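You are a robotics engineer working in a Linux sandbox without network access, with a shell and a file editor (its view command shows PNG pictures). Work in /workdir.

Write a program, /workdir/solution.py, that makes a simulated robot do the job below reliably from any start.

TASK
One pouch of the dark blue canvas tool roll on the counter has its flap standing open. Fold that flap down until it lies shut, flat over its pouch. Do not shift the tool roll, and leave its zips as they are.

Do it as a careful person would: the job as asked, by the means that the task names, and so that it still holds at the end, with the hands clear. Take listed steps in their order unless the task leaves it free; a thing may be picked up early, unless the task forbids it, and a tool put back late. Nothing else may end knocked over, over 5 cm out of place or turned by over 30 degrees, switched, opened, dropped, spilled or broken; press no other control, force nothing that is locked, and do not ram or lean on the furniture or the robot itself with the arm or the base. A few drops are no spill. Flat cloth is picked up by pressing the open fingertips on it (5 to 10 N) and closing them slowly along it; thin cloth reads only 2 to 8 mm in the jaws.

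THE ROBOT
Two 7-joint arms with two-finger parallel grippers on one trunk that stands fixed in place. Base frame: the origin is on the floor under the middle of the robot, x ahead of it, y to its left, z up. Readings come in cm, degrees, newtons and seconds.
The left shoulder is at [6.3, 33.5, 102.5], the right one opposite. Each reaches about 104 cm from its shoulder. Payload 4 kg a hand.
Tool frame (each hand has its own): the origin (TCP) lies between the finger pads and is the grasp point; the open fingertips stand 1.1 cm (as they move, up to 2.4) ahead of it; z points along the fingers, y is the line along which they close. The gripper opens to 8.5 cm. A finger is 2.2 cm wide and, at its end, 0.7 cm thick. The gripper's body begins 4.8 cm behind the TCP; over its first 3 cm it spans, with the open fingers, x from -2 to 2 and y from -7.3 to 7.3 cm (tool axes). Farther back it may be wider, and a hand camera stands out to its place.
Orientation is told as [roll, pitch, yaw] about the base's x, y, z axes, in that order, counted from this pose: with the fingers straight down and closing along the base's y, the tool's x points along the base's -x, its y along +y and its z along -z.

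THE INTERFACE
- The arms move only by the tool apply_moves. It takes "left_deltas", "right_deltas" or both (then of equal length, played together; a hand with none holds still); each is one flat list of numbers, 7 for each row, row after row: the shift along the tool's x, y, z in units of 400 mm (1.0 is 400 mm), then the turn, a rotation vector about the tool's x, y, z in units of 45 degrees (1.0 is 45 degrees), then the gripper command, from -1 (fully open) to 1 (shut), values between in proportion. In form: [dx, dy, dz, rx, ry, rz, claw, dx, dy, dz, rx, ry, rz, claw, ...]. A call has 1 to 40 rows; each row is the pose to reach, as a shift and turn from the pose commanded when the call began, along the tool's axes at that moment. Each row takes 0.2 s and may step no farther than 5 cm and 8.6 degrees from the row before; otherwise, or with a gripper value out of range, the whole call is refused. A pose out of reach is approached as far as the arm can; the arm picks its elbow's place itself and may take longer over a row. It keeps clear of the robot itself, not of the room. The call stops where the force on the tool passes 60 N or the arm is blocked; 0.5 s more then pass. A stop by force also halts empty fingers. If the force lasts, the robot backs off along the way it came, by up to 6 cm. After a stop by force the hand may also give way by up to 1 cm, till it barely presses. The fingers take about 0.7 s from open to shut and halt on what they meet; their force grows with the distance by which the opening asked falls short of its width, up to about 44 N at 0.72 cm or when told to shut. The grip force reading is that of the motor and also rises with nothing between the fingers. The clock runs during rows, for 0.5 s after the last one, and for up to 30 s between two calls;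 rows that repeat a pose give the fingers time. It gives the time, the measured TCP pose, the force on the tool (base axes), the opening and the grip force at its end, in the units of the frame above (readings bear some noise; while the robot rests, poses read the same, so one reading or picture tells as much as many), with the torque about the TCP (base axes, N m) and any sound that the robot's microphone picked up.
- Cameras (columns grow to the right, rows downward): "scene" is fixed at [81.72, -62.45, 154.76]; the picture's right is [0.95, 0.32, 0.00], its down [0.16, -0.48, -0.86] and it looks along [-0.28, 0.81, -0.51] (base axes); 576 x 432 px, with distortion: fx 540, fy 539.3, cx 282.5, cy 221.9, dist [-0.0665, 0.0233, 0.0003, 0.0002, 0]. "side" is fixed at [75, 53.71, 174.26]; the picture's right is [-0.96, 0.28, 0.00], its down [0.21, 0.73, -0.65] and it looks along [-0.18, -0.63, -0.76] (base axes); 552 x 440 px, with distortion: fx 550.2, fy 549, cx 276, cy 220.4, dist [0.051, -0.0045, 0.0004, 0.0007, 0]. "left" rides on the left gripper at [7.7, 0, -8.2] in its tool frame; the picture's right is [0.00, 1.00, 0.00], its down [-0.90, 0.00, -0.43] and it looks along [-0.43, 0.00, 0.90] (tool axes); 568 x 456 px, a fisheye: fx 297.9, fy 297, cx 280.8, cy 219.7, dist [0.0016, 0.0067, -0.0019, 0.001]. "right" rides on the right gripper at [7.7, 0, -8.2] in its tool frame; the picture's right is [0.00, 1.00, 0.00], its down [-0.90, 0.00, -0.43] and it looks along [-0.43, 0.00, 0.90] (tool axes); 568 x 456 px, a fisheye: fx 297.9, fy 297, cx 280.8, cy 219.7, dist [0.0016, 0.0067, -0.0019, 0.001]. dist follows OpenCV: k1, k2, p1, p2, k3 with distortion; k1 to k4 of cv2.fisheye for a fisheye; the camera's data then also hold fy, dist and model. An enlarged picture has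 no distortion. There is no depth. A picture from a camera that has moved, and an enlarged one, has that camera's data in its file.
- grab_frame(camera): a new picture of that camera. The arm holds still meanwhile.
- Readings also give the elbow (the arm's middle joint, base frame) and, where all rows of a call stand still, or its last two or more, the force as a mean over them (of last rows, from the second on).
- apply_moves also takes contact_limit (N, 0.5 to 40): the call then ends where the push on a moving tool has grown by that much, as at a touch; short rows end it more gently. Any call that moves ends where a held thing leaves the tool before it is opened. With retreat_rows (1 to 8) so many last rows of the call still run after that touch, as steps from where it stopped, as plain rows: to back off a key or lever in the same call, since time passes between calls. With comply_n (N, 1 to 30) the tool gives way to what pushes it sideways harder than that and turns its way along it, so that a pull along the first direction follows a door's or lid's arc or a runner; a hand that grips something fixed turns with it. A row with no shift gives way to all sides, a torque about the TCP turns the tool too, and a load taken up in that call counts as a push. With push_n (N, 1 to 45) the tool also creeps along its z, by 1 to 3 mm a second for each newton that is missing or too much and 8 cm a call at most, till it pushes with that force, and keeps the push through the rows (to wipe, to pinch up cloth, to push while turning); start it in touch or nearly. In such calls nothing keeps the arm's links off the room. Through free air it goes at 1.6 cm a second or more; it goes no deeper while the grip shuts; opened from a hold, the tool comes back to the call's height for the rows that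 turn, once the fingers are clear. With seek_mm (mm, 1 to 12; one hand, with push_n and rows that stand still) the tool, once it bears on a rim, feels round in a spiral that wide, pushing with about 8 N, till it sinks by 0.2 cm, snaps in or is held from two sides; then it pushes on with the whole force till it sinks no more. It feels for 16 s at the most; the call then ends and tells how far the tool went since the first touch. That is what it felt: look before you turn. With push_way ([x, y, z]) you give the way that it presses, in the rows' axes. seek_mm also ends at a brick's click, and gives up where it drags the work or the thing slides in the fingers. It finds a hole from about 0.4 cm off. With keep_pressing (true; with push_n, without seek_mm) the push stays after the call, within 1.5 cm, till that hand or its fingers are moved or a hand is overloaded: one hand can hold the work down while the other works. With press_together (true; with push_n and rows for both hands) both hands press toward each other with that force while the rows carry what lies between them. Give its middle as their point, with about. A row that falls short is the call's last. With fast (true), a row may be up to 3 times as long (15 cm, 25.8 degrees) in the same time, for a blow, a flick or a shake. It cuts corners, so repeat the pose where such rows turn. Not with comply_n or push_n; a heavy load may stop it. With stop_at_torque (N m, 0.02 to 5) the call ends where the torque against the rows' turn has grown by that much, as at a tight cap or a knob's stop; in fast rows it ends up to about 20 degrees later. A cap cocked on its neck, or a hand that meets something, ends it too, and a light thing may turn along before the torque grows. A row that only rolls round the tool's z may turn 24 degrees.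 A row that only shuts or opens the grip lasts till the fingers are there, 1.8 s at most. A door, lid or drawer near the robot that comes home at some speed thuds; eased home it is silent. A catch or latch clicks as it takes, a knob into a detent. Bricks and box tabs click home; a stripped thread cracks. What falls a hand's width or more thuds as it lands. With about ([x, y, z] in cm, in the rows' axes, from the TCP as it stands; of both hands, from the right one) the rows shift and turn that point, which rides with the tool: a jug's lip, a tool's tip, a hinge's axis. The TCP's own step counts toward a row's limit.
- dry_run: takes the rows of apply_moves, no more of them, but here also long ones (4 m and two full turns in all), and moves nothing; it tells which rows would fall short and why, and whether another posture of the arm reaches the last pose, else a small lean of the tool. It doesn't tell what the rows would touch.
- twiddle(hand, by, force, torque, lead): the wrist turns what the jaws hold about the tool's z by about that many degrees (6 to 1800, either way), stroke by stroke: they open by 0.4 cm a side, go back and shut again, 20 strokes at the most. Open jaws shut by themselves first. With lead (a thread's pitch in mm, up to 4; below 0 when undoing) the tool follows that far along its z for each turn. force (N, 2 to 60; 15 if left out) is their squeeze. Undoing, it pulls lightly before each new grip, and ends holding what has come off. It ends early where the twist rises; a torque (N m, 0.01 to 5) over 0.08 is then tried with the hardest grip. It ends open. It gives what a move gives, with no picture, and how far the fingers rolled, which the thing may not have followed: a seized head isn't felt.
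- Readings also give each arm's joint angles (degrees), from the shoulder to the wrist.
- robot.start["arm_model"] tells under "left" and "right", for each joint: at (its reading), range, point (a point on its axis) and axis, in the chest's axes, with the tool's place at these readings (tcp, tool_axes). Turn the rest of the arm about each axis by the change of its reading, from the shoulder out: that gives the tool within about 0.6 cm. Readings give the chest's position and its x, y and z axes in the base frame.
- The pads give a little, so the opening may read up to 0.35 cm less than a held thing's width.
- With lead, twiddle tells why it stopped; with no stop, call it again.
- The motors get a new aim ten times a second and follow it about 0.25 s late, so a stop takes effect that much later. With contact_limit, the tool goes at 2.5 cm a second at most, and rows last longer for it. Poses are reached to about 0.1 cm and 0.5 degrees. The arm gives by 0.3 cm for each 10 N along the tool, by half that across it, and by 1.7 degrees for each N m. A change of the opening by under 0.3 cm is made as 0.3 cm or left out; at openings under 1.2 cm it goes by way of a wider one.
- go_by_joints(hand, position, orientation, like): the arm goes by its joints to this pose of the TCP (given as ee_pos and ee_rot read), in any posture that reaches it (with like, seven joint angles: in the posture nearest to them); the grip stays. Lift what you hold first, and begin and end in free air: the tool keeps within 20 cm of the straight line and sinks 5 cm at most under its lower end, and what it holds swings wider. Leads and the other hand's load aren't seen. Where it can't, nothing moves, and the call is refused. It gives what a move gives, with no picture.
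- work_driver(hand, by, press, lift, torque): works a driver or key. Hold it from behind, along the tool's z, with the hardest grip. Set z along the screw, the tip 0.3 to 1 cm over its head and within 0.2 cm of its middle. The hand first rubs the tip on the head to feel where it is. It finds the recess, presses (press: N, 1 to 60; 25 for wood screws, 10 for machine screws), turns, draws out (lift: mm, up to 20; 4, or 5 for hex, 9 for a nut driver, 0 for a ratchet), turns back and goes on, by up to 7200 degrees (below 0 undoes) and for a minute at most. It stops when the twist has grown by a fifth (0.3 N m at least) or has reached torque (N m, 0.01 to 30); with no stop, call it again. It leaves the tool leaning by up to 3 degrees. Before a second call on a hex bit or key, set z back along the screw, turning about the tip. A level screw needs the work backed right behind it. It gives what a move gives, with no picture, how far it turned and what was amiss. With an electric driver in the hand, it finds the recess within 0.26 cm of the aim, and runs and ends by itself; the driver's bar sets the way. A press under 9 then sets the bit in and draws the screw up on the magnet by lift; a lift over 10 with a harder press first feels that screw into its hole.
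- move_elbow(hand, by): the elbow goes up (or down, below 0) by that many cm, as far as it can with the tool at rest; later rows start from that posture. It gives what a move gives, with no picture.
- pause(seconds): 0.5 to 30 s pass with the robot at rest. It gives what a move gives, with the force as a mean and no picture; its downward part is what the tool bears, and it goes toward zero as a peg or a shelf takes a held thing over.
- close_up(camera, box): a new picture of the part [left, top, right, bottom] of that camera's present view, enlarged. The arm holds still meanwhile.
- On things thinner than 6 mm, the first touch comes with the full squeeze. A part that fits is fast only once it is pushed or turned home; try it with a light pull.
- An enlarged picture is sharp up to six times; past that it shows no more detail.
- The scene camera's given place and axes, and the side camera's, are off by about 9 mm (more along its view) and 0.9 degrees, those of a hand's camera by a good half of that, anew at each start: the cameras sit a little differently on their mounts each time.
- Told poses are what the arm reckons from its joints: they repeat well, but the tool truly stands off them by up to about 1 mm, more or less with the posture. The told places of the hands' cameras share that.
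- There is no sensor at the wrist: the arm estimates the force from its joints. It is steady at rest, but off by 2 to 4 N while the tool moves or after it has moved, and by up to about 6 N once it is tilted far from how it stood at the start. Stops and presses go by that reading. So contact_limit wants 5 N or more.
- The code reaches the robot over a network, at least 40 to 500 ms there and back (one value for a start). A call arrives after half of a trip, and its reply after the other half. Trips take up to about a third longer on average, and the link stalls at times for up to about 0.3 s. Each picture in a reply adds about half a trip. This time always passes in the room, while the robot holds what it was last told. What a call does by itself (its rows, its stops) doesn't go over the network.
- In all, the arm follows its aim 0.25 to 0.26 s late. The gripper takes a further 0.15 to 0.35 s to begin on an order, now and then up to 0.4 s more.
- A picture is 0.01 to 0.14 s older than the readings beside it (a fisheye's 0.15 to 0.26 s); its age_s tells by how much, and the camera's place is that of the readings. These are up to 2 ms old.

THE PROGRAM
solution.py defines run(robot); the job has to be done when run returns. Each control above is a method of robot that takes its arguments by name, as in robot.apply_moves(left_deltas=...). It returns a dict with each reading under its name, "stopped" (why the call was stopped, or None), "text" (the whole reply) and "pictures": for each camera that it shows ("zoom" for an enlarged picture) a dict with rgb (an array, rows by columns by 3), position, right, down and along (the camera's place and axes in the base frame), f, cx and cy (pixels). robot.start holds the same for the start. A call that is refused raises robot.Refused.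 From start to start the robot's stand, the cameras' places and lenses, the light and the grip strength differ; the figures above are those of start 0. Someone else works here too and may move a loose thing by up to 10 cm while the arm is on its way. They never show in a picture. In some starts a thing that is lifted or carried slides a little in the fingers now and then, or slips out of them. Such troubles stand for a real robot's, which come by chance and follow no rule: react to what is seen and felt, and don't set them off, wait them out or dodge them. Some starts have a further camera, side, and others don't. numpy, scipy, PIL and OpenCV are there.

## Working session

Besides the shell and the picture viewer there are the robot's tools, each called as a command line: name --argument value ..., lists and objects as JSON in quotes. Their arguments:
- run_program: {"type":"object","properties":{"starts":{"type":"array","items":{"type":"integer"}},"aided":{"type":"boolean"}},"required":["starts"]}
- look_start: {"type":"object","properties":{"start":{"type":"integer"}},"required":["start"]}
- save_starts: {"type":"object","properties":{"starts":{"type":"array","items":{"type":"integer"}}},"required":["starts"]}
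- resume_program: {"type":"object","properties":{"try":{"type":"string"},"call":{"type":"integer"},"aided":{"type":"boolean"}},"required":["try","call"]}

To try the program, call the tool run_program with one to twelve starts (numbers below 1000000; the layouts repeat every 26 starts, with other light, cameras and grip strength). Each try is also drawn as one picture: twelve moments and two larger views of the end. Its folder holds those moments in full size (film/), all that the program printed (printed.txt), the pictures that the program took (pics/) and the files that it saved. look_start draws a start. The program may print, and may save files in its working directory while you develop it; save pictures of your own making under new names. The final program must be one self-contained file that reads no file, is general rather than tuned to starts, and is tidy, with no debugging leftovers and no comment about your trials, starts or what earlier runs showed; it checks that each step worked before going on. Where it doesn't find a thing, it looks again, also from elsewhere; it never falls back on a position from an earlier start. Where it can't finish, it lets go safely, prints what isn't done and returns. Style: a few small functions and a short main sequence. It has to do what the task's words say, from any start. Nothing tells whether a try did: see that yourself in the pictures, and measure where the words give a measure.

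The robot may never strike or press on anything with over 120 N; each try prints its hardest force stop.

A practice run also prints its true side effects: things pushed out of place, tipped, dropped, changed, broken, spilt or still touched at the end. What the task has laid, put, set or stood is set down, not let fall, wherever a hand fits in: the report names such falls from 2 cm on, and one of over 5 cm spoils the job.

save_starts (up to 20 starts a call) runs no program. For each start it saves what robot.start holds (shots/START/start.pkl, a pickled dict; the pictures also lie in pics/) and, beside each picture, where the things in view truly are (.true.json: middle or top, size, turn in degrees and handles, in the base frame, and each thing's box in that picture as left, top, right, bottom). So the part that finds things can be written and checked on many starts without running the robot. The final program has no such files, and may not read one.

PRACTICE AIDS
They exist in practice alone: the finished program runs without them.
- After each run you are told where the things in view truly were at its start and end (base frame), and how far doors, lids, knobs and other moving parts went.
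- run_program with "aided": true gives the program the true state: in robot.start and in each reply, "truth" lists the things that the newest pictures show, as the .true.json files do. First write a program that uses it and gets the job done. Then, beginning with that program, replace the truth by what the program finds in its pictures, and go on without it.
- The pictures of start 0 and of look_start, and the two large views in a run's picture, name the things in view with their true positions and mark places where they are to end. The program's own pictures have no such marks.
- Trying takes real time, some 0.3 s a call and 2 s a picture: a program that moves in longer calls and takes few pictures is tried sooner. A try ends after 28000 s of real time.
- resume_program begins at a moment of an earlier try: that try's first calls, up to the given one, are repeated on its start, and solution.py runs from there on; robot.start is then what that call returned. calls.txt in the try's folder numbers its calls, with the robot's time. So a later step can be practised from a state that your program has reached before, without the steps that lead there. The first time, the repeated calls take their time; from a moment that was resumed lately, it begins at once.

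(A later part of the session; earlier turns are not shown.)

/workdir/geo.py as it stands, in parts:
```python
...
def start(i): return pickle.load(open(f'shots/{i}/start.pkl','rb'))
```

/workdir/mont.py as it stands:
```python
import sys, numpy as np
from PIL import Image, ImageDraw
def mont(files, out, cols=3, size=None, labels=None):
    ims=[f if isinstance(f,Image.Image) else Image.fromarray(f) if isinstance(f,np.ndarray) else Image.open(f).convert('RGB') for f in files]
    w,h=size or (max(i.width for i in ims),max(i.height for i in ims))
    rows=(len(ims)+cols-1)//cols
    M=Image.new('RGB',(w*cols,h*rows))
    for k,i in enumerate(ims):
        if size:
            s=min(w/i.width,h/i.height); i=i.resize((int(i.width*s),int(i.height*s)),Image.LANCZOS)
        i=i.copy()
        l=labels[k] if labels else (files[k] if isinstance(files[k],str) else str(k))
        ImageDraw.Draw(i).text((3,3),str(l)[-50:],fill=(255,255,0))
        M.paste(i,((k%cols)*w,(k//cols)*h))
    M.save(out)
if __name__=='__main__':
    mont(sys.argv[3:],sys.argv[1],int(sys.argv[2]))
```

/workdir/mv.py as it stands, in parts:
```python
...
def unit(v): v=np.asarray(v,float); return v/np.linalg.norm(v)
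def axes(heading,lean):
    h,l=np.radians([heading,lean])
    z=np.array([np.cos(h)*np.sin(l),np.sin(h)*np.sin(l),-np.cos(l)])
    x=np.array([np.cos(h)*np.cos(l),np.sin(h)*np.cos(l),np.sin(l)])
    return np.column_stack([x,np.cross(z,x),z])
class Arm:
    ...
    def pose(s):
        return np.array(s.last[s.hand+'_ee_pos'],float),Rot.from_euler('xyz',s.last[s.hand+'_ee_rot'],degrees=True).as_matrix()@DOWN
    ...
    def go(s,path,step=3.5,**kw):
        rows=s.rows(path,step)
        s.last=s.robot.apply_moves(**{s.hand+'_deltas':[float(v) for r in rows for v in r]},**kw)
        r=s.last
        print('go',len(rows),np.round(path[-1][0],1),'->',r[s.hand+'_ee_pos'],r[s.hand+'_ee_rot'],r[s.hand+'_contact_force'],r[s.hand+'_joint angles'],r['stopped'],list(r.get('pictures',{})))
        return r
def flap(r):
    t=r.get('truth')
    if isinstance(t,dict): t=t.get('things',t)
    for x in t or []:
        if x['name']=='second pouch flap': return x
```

View /workdir/v/a.png

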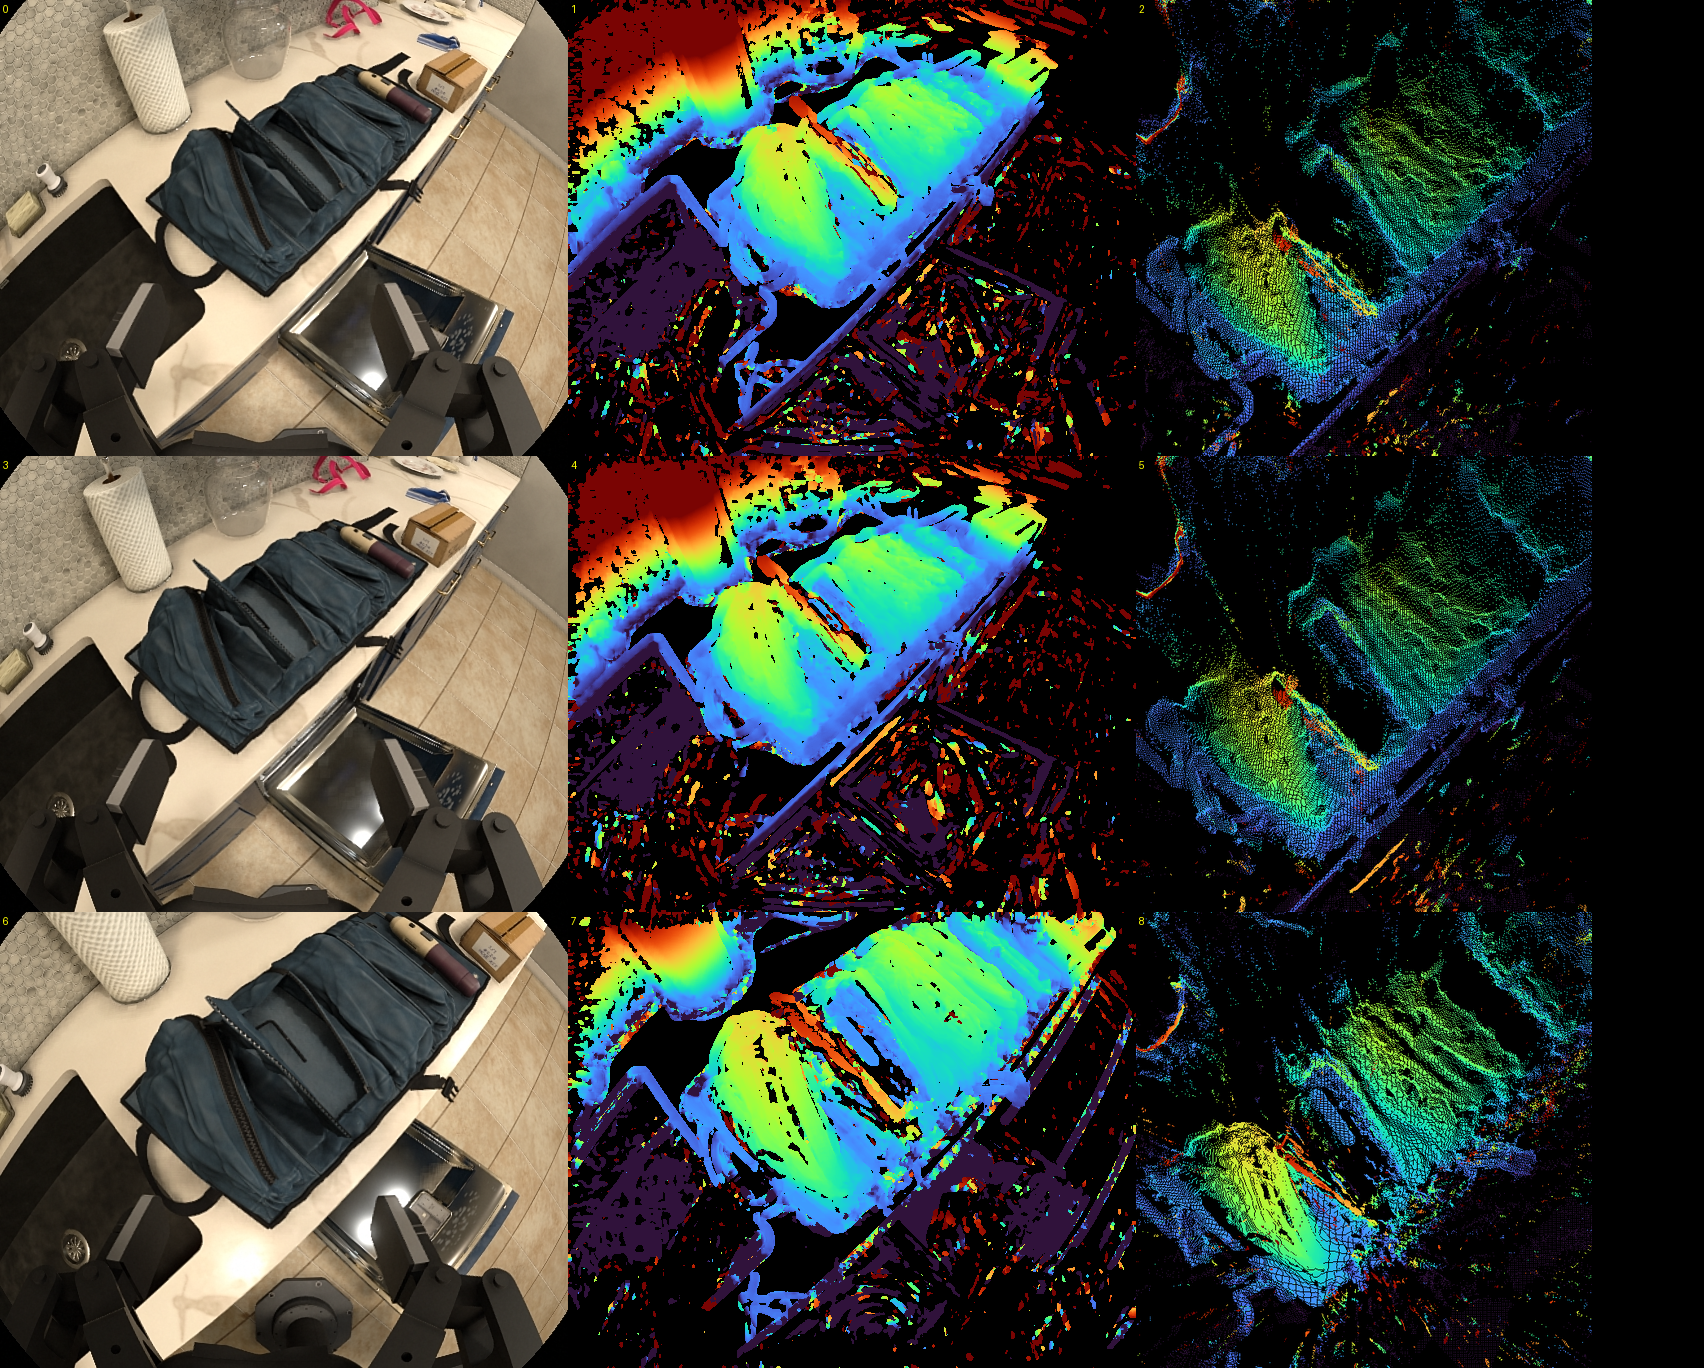

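```bash
cd /workdir; cat mv.py > solution.py; cat >> solution.py <<'E'
def run(robot):
    f=flap(robot.start); pics={}
    a=Arm(robot,'left'); b=Arm(robot,'right')
    def views(arm,name,pts,R):
        pics[name]=[]
        for q in pts:
            arm.go([(q,R)]); pics[name].append(robot.grab_frame(camera=arm.hand)['pictures'][arm.hand])
    a.go([((42,20,124),axes(-90,0)),((45,20,124),axes(0,0))])
    b.go([((42,-20,124),axes(90,0)),((45,-20,124),axes(0,0))])
    b.go([((60,-25,122),axes(30,50))])
    views(b,'r0',[(66,-20,122),(66,-16,122),(66,-24,122),(63,-20,124),(69,-20,120)],axes(35,50))
    b.go([((55,-30,122),axes(30,50))])
    views(a,'l0',[(62,16,124),(62,12,124),(62,20,124),(59,16,126),(65,16,122)],axes(-10,50))
    ax=-unit(f['axis']); piv=np.array(f['pivot']); h=np.array(f['handles'][0])
    c=piv+ax*((h-piv)@ax)
    fwd=unit(np.cross(ax,[0,0,1])); up=np.cross(fwd,ax)
    print(c,fwd,up)
    R=axes(-20,48)
    def at(ang,r=8.5):
        t=np.radians(ang); return c+r*(np.cos(t)*fwd+np.sin(t)*up)-2.4*R[:,2]
    a.claw=1
    a.go([(at(120,10)+[0,0,8],R)])
    a.go([(at(120,10),R)],contact_limit=8)
    for ang in (105,95,85,70,55,40,25,15,10,5,0,-5):
        r=a.go([(at(ang),R)],step=1,contact_limit=10)
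        g=robot.grab_frame(camera='scene'); print(ang,(flap(g) or {}).get('now'),[l for l in r['text'].split('\n') if 'sound' in l or 'heard' in l])
        if r['stopped']: print(r['text']); break
    p,_=a.pose(); a.go([(p+[-3,1,10],R)])
    a.claw=-1
    views(a,'l1',[(62,16,124),(62,12,124),(62,20,124),(59,16,126),(65,16,122)],axes(-10,50))
    a.go([((50,25,124),axes(-10,50))])
    views(b,'r1',[(66,-20,122),(66,-16,122),(66,-24,122),(63,-20,124),(69,-20,120)],axes(35,50))
    pickle.dump(pics,open('views.pkl','wb'))
E
```

```text
(no output)
```

run_program --starts '[2]' --aided true

```text
start 2: the program ran to its end; ended at 78 s after 72 calls; force stops 0; side effects: none; picture: runs/006_start2/film.png
truly, at the start (base frame, cm): second pouch flap middle [88.3, 11.2, 102.9], turned to 94.2 degrees (shut 0.0, open 110.0); hanging loop middle [74.0, 27.4, 92.4], its own corners [[69.3, 26.3, 91.7], [71.9, 19.2, 91.9], [81.5, 30.4, 92.6], [76.9, 32.3, 92.3]], 100% lying open
truly, at the end (base frame, cm): second pouch flap middle [93.5, 8.6, 96.4], turned to -0.0 degrees (shut 0.0, open 110.0); strap buckle middle [89.3, -19.0, 90.7], turned to 0.2 degrees (shut 0.0, open 50.0); closing strap middle [90.1, -13.7, 91.5], turned to 0.7 degrees (shut 0.0, open 80.0); second pouch zip middle [87.6, -2.4, 94.5], slid to 20.3 (shut 0.0, open 20.3); hanging loop middle [74.0, 27.4, 92.4], its own corners [[69.3, 26.3, 91.7], [71.9, 19.2, 91.9], [81.5, 30.4, 92.6], [76.9, 32.3, 92.3]], 100% lying open; first pouch flap middle [82.6, 19.3, 100.2], turned to -0.0 degrees (shut 0.0, open 110.0); third pouch flap middle [102.2, -2.4, 97.9], turned to -0.0 degrees (shut 0.0, open 110.0)
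truly, parts that move: second pouch flap turns from 0 (shut) to 110 (open) degrees: 94.2 at the start, -0 to 94.2 on the way, -0 at the end; first pouch flap turns from 0 (shut) to 110 (open) degrees: 0 at the start, 0 to 0 on the way, -0 at the end; strap buckle turns from 0 (shut) to 50 (open) degrees: 0.1 at the start, 0.1 to 0.2 on the way, 0.2 at the end; closing strap turns from 0 (shut) to 80 (open) degrees: 0.7 at the start, 0.7 to 0.7 on the way, 0.7 at the end; second pouch zip slides from 0 (shut) to 203 (open) mm: 203 at the start, 203 to 203 on the way, 203 at the end; third pouch flap turns from 0 (shut) to 110 (open) degrees: -0 at the start, -0 to -0 on the way, -0 at the end; tool roll end panel turns from 0 (shut) to 25 (open) degrees: -0 at the start, -0 to -0 on the way, -0 at the end; first pouch zip slides from 0 (shut) to 212 (open) mm: -0 at the start, -0 to -0 on the way, 0 at the end

left_ee_rot: [0.1, 48.3, 160.2]
left_contact_force: [-1.2, 3.5, 3.3]
left_wrist_torque: [-0.28, -0.09, -0.17]
left_width: 0.0
left_finger_force: 22.2
left_joint angles: [9.0, 62.0, -28.0, 37.7, 32.1, 36.1, -10.0]
left_elbow: [42.6, 27.79, 122.5]
right_ee_pos: [55.0, -30.05, 121.88]
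right_ee_rot: [0.1, 50.3, -149.9]
right_contact_force: [0.3, -0.9, -1.1]
right_wrist_torque: [0.11, -0.13, 0.13]
right_width: 8.51
right_finger_force: 0.0
right_joint angles: [11.5, -3.2, 27.6, 98.1, -41.8, 53.8, 62.7]
right_elbow: [4.11, -33.99, 144.5]
left joints allow a turn about the tool's z of: [190.0, -190.0]
chest position: [-0.02, -0.02, 102.47]
chest axes: [[1.0, 0.0, 0.0001], [0.0, 1.0, 0.0], [-0.0001, 0.0, 1.0]]
stopped in row 2 (left hand): the force on the tool changed by as much as was asked; the commanded pose now lies on the row's line, as far along as the tool got
go 3 [ 89.3   6.9 108.9] -> [89.37, 6.9, 108.67] [0.0, 47.4, 160.2] [0.4, 2.7, -1.6] [8.6, 54.6, -29.7, 34.9, 29.2, 46.9, -7.2] None []
go 10 [ 62  16 124] -> [61.98, 15.99, 124.19] [0.0, 50.1, 169.8] [0.0, 3.4, -0.5] [-5.0, 6.5, -29.9, 84.9, 20.0, 41.5, -22.2] None []
go 2 [ 62  12 124] -> [62.1, 12.07, 124.03] [0.0, 49.8, 170.2] [-0.7, 2.7, 0.7] [2.6, 9.3, -29.7, 82.1, 28.7, 44.8, -32.3] None []
go 3 [ 62  20 124] -> [62.03, 19.99, 123.99] [0.2, 50.1, 170.1] [-0.5, 2.7, -1.3] [-10.9, 4.6, -28.4, 87.1, 11.1, 39.3, -11.7] None []
go 2 [ 59  16 126] -> [58.94, 15.98, 126.04] [0.0, 50.0, 170.0] [-0.1, 2.4, -0.7] [-5.6, 2.3, -30.3, 85.5, 17.2, 44.5, -21.1] None []
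go 3 [ 65  16 122] -> [65.04, 15.91, 121.85] [0.1, 50.0, 170.0] [-0.1, 2.6, -1.0] [-3.2, 10.9, -28.5, 84.3, 23.9, 38.6, -24.7] None []
go 6 [ 50  25 124] -> [49.96, 25.07, 124.15] [-0.3, 49.9, 169.8] [0.4, 3.7, -0.1] [-14.9, -14.8, -17.0, 102.4, -13.5, 42.6, 12.3] None []
go 5 [ 66 -20 122] -> [66.02, -20.13, 122.01] [-0.2, 49.6, -145.1] [-0.7, -0.3, -2.2] [15.9, 13.0, 22.7, 80.4, -44.0, 53.4, 55.6] None []
go 2 [ 66 -16 122] -> [65.96, -15.91, 121.95] [0.2, 50.2, -144.8] [0.9, -0.4, 0.0] [20.9, 12.7, 21.3, 81.2, -40.7, 48.5, 50.1] None []
go 3 [ 66 -24 122] -> [66.07, -23.96, 122.01] [0.2, 50.2, -144.8] [-0.8, -1.0, -1.4] [10.1, 13.1, 22.1, 80.7, -47.3, 56.1, 61.3] None []
go 2 [ 63 -20 124] -> [63.01, -19.97, 124.02] [-0.4, 49.7, -145.6] [-1.8, 0.2, -0.7] [16.4, 8.4, 21.0, 82.3, -39.8, 53.7, 51.4] None []
go 3 [ 69 -20 120] -> [69.09, -19.99, 119.96] [-0.2, 50.1, -145.0] [-0.8, -1.0, -0.5] [14.8, 17.4, 22.6, 78.7, -47.9, 52.0, 58.9] None []
```

```bash
cd /workdir; sed -n 15,48p runs/006_start2/printed.txt | cut -c1-220; python3 -c "
from mont import *
import pickle
P=pickle.load(open('runs/006_start2/views.pkl','rb'))
mont([P[k][0]['rgb'] for k in ('l0','r0','l1','r1')],'v/a.png',2)
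"
```

```text
[87.70777047 11.00872684 96.60263001] [ 0.74684459 -0.66499861  0.        ] [-0.14602251 -0.16399452  0.97559378]
go 6 [ 81.   13.5 114.7] -> [80.99, 13.5, 114.63] [0.4, 47.9, 160.3] [-0.7, 2.0, -0.5] [-4.5, 37.9, -35.8, 59.3, 27.1, 40.9, -8.6] None []
go 3 [ 81.   13.5 106.7] -> [81.03, 13.59, 106.59] [-0.3, 48.0, 159.8] [0.5, 3.0, 0.9] [-4.4, 39.7, -32.2, 70.6, 31.8, 27.9, -14.4] None []
go 3 [ 83.2  11.7 106.2] -> [83.2, 11.74, 106.18] [-0.3, 48.0, 159.8] [-0.8, 3.2, -0.6] [-1.1, 43.2, -31.0, 64.4, 32.2, 30.4, -14.4] None []
105 94.2 []
go 2 [ 84.2  10.7 106.5] -> [84.25, 10.68, 106.54] [0.4, 47.9, 160.3] [-0.3, 3.0, -0.4] [0.3, 44.9, -31.2, 60.3, 31.9, 32.7, -13.7] None []
95 89.1 []
go 2 [ 85.3   9.7 106.5] -> [85.28, 9.7, 106.43] [-0.3, 48.0, 159.8] [0.9, 2.9, 0.4] [2.1, 46.6, -30.5, 56.9, 32.2, 34.1, -13.5] None []
85 80.1 []
go 3 [ 87.    8.4 106. ] -> [87.06, 8.36, 105.95] [-0.2, 48.0, 159.8] [-0.1, 2.7, 0.6] [4.4, 50.0, -30.2, 50.8, 32.3, 36.6, -12.6] None []
70 66.3 []
go 3 [ 88.7   7.2 105. ] -> [88.64, 7.27, 105.04] [0.5, 47.9, 160.4] [-0.1, 2.9, 0.4] [6.1, 53.4, -30.2, 45.3, 32.0, 38.4, -11.4] None []
55 53.2 []
go 3 [ 90.1   6.4 103.5] -> [90.11, 6.38, 103.56] [-0.3, 48.1, 159.8] [0.2, 3.7, 0.0] [7.8, 56.6, -29.4, 41.1, 32.4, 38.9, -10.7] None []
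40 38.4 []
go 3 [ 91.3   5.9 101.7] -> [91.28, 5.92, 101.73] [-0.3, 48.1, 159.8] [-0.9, 2.3, 0.4] [8.7, 59.4, -29.1, 38.1, 32.4, 38.7, -10.0] None []
25 11.4 []
go 2 [ 91.8   5.8 100.4] -> [91.83, 5.79, 100.35] [0.4, 48.0, 160.3] [-0.7, 3.6, -0.4] [8.8, 61.0, -29.2, 37.1, 32.1, 38.1, -9.6] None []
15 -0.0 ['heard: thud']
go 1 [92.1  5.8 99.6] -> [92.1, 5.84, 99.72] [0.4, 48.0, 160.4] [0.1, 2.4, -0.3] [8.8, 61.7, -29.1, 36.8, 32.1, 37.7, -9.5] None []
10 -0.0 []
go 1 [92.2  5.9 98.9] -> [92.22, 5.83, 98.94] [-0.3, 48.1, 159.3] [0.3, 3.5, -0.3] [8.7, 62.1, -28.9, 37.5, 32.4, 36.6, -9.1] None []
5 -0.0 []
go 1 [92.4  6.  98.2] -> [92.25, 5.88, 98.88] [-0.3, 48.5, 159.8] [-3.2, 2.8, 7.0] [8.8, 61.9, -28.2, 38.2, 32.6, 35.6, -10.1] None []
0 -0.0 []
go 2 [92.5  6.1 97.5] -> [92.26, 5.89, 98.9] [0.1, 48.3, 160.2] [-1.2, 3.5, 3.3] [9.0, 62.0, -28.0, 37.7, 32.1, 36.1, -10.0] stopped in row 2 (left hand): the force on the tool changed by as much as was asked; the comman
-5 -0.0 []
clock: 56.3
left_ee_pos: [92.26, 5.89, 98.9]
left_ee_rot: [0.1, 48.3, 160.2]
left_contact_force: [-1.2, 3.5, 3.3]
left_wrist_torque: [-0.28, -0.09, -0.17]
left_width: 0.0
left_finger_force: 22.2
```

View /workdir/runs/006_start2/film.png

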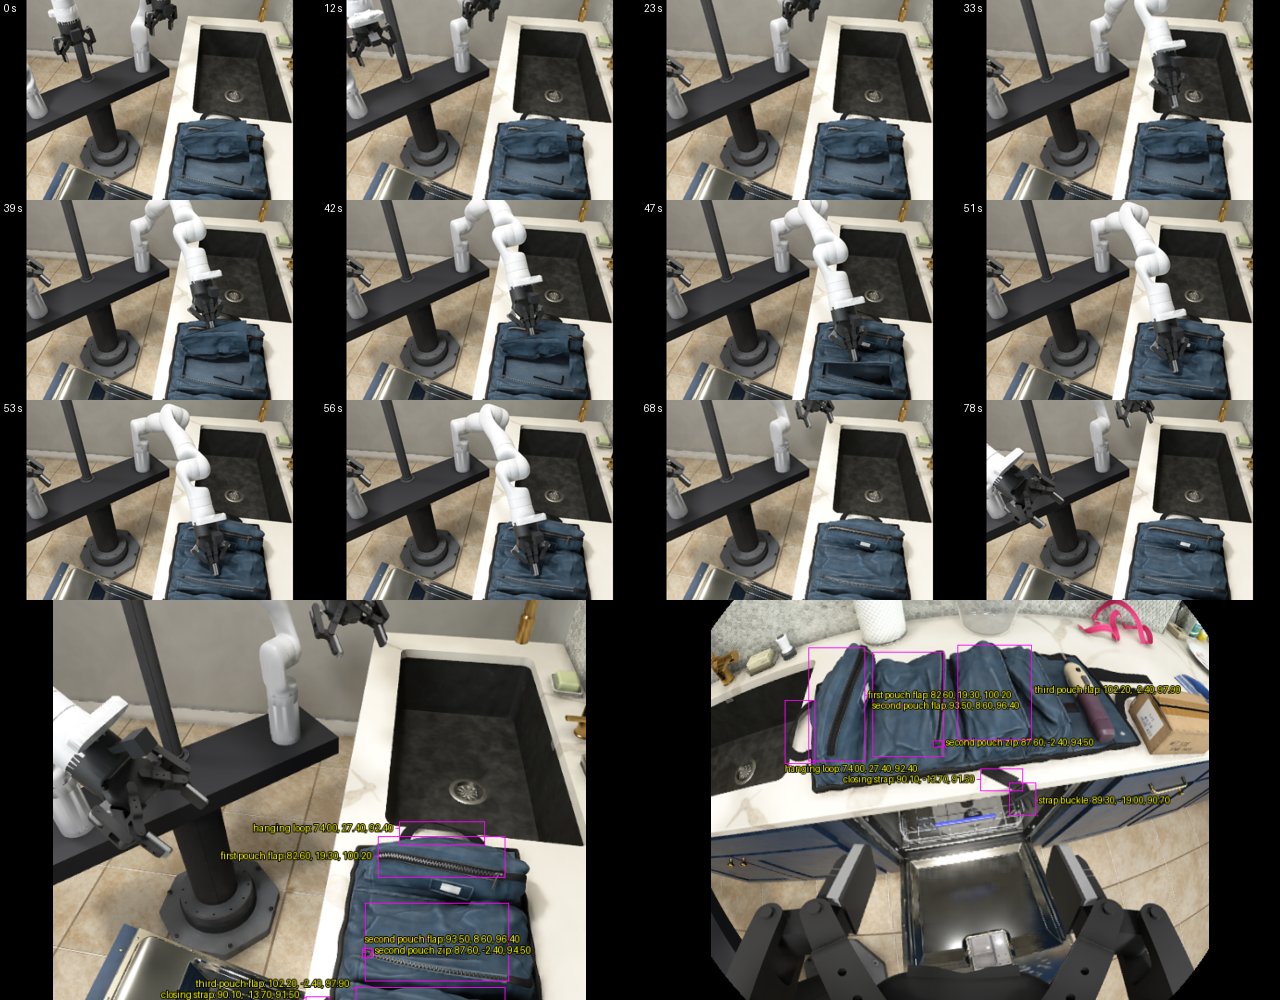

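View /workdir/v/a.png

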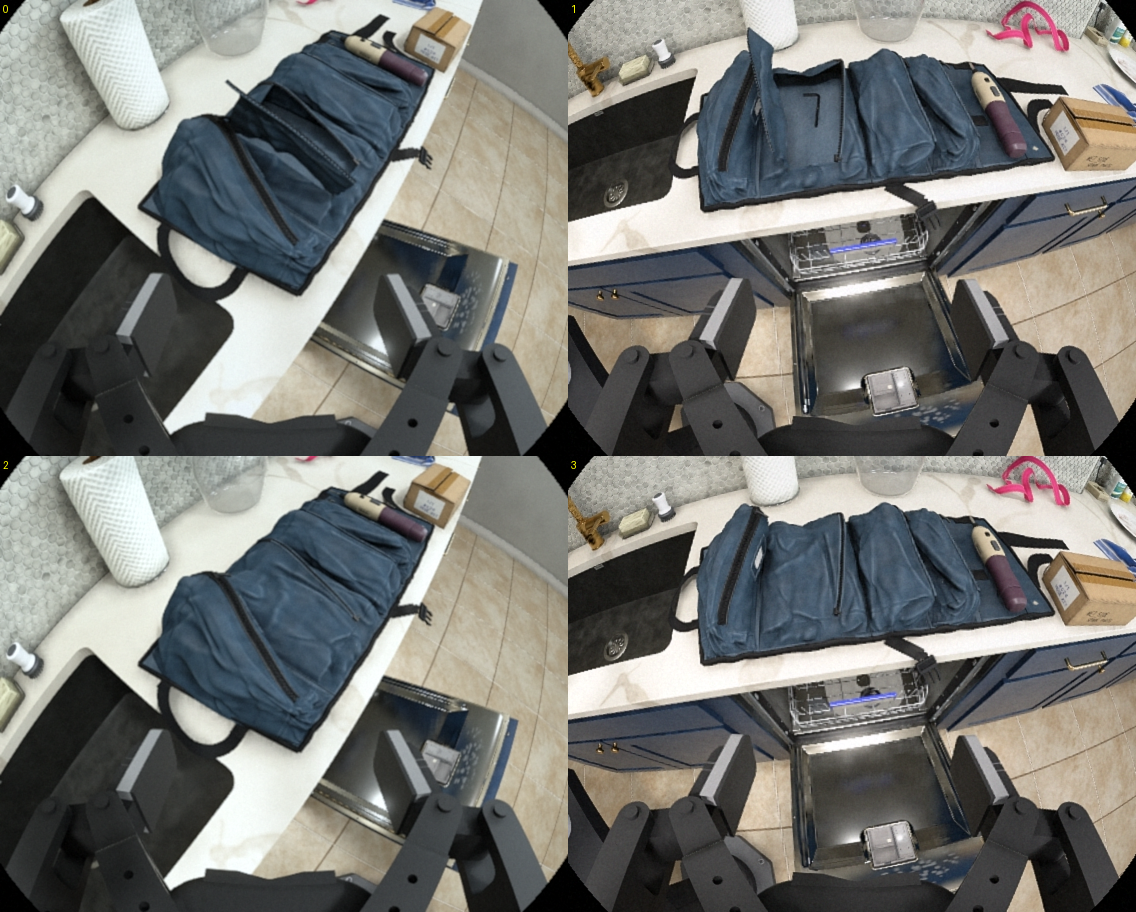

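```bash
cd /workdir; sed -e "s/^        print('go'.*/        if r['stopped'] or 'reach' in r['text']: print([l for l in r['text'].split(chr(10)) if 'reach' in l or 'stopped' in l])/" -e "s/rows=s.rows(path,step)$/rows=s.rows(path,step); rows+=rows[-1:]/" mv.py > solution.py; cat >> solution.py <<'E'
def run(robot):
    f=flap(robot.start); pics={'truth':f}
    a=Arm(robot,'left'); b=Arm(robot,'right')
    def views(arm,name,q,R):
        pics[name]=[]
        for d in ((0,4),(3.5,0),(0,-4),(-3.5,0),(0,0)):
            arm.go([(np.array(q)+R[:,:2]@d,R)]); g=robot.grab_frame(camera=arm.hand); pics[name].insert(0,g['pictures'][arm.hand])
        pics[name+'_now']=(flap(g) or {}).get('now')
    a.go([((40,24,124),axes(-90,0)),((42,24,124),axes(0,0)),((50,24,126),axes(0,55))])
    b.go([((40,-20,124),axes(90,0)),((42,-20,124),axes(0,0)),((50,-15,126),axes(15,55))])
    views(b,'sr',(50,-15,126),axes(15,55))
    views(a,'sl',(50,20,126),axes(-15,55))
    ax=-unit(f['axis']); piv=np.array(f['pivot']); h=np.array(f['handles'][0])
    c=piv+ax*((h-piv)@ax)
    fwd=unit(np.cross(ax,[0,0,1])); up=np.cross(fwd,ax); al=np.cross([0,0,1],fwd)
    V=axes(np.degrees(np.arctan2(al[1],al[0])),55); T=c+12.5*up
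    q=T-26*al+[0,0,25]-V@[7.7,0,-8.2]
    views(b,'open',q,V)
    R=axes(-20,48)
    def at(ang,r=8.5):
        t=np.radians(ang); return c+r*(np.cos(t)*fwd+np.sin(t)*up)-2.4*R[:,2]
    a.claw=1
    a.go([(at(120,10)+[0,0,8],R)])
    pics['hover']=robot.grab_frame(camera='right')['pictures']['right']
    a.go([(at(120,10),R)],contact_limit=8)
    stop=[70,55,42][int(abs(robot.start['left_ee_pos'][0])*100)%3]
    a.go([(at(t),R) for t in np.linspace(105,stop,6)],contact_limit=8)
    p,_=a.pose(); a.go([(p-3*R[:,2],R),(p+[-8,3,10],R),((55,22,124),R)])
    views(b,'half',q,V)
    a.go([(at(100,16),R),(at(90,9),R)])
    r=a.go([(at(t),R) for t in np.linspace(90,10,10)]+[(at(10)-[0,0,5],R)],contact_limit=7)
    print('touch',r['left_ee_pos'],r['left_contact_force'],at(0))
    p,_=a.pose(); a.go([(p+[-2,1,8],R),((55,22,124),R)])
    views(b,'shut',q,V)
    print({k:v for k,v in pics.items() if k.endswith('now')})
    pickle.dump(pics,open('views.pkl','wb'))
E
```

```text
(no output)
```

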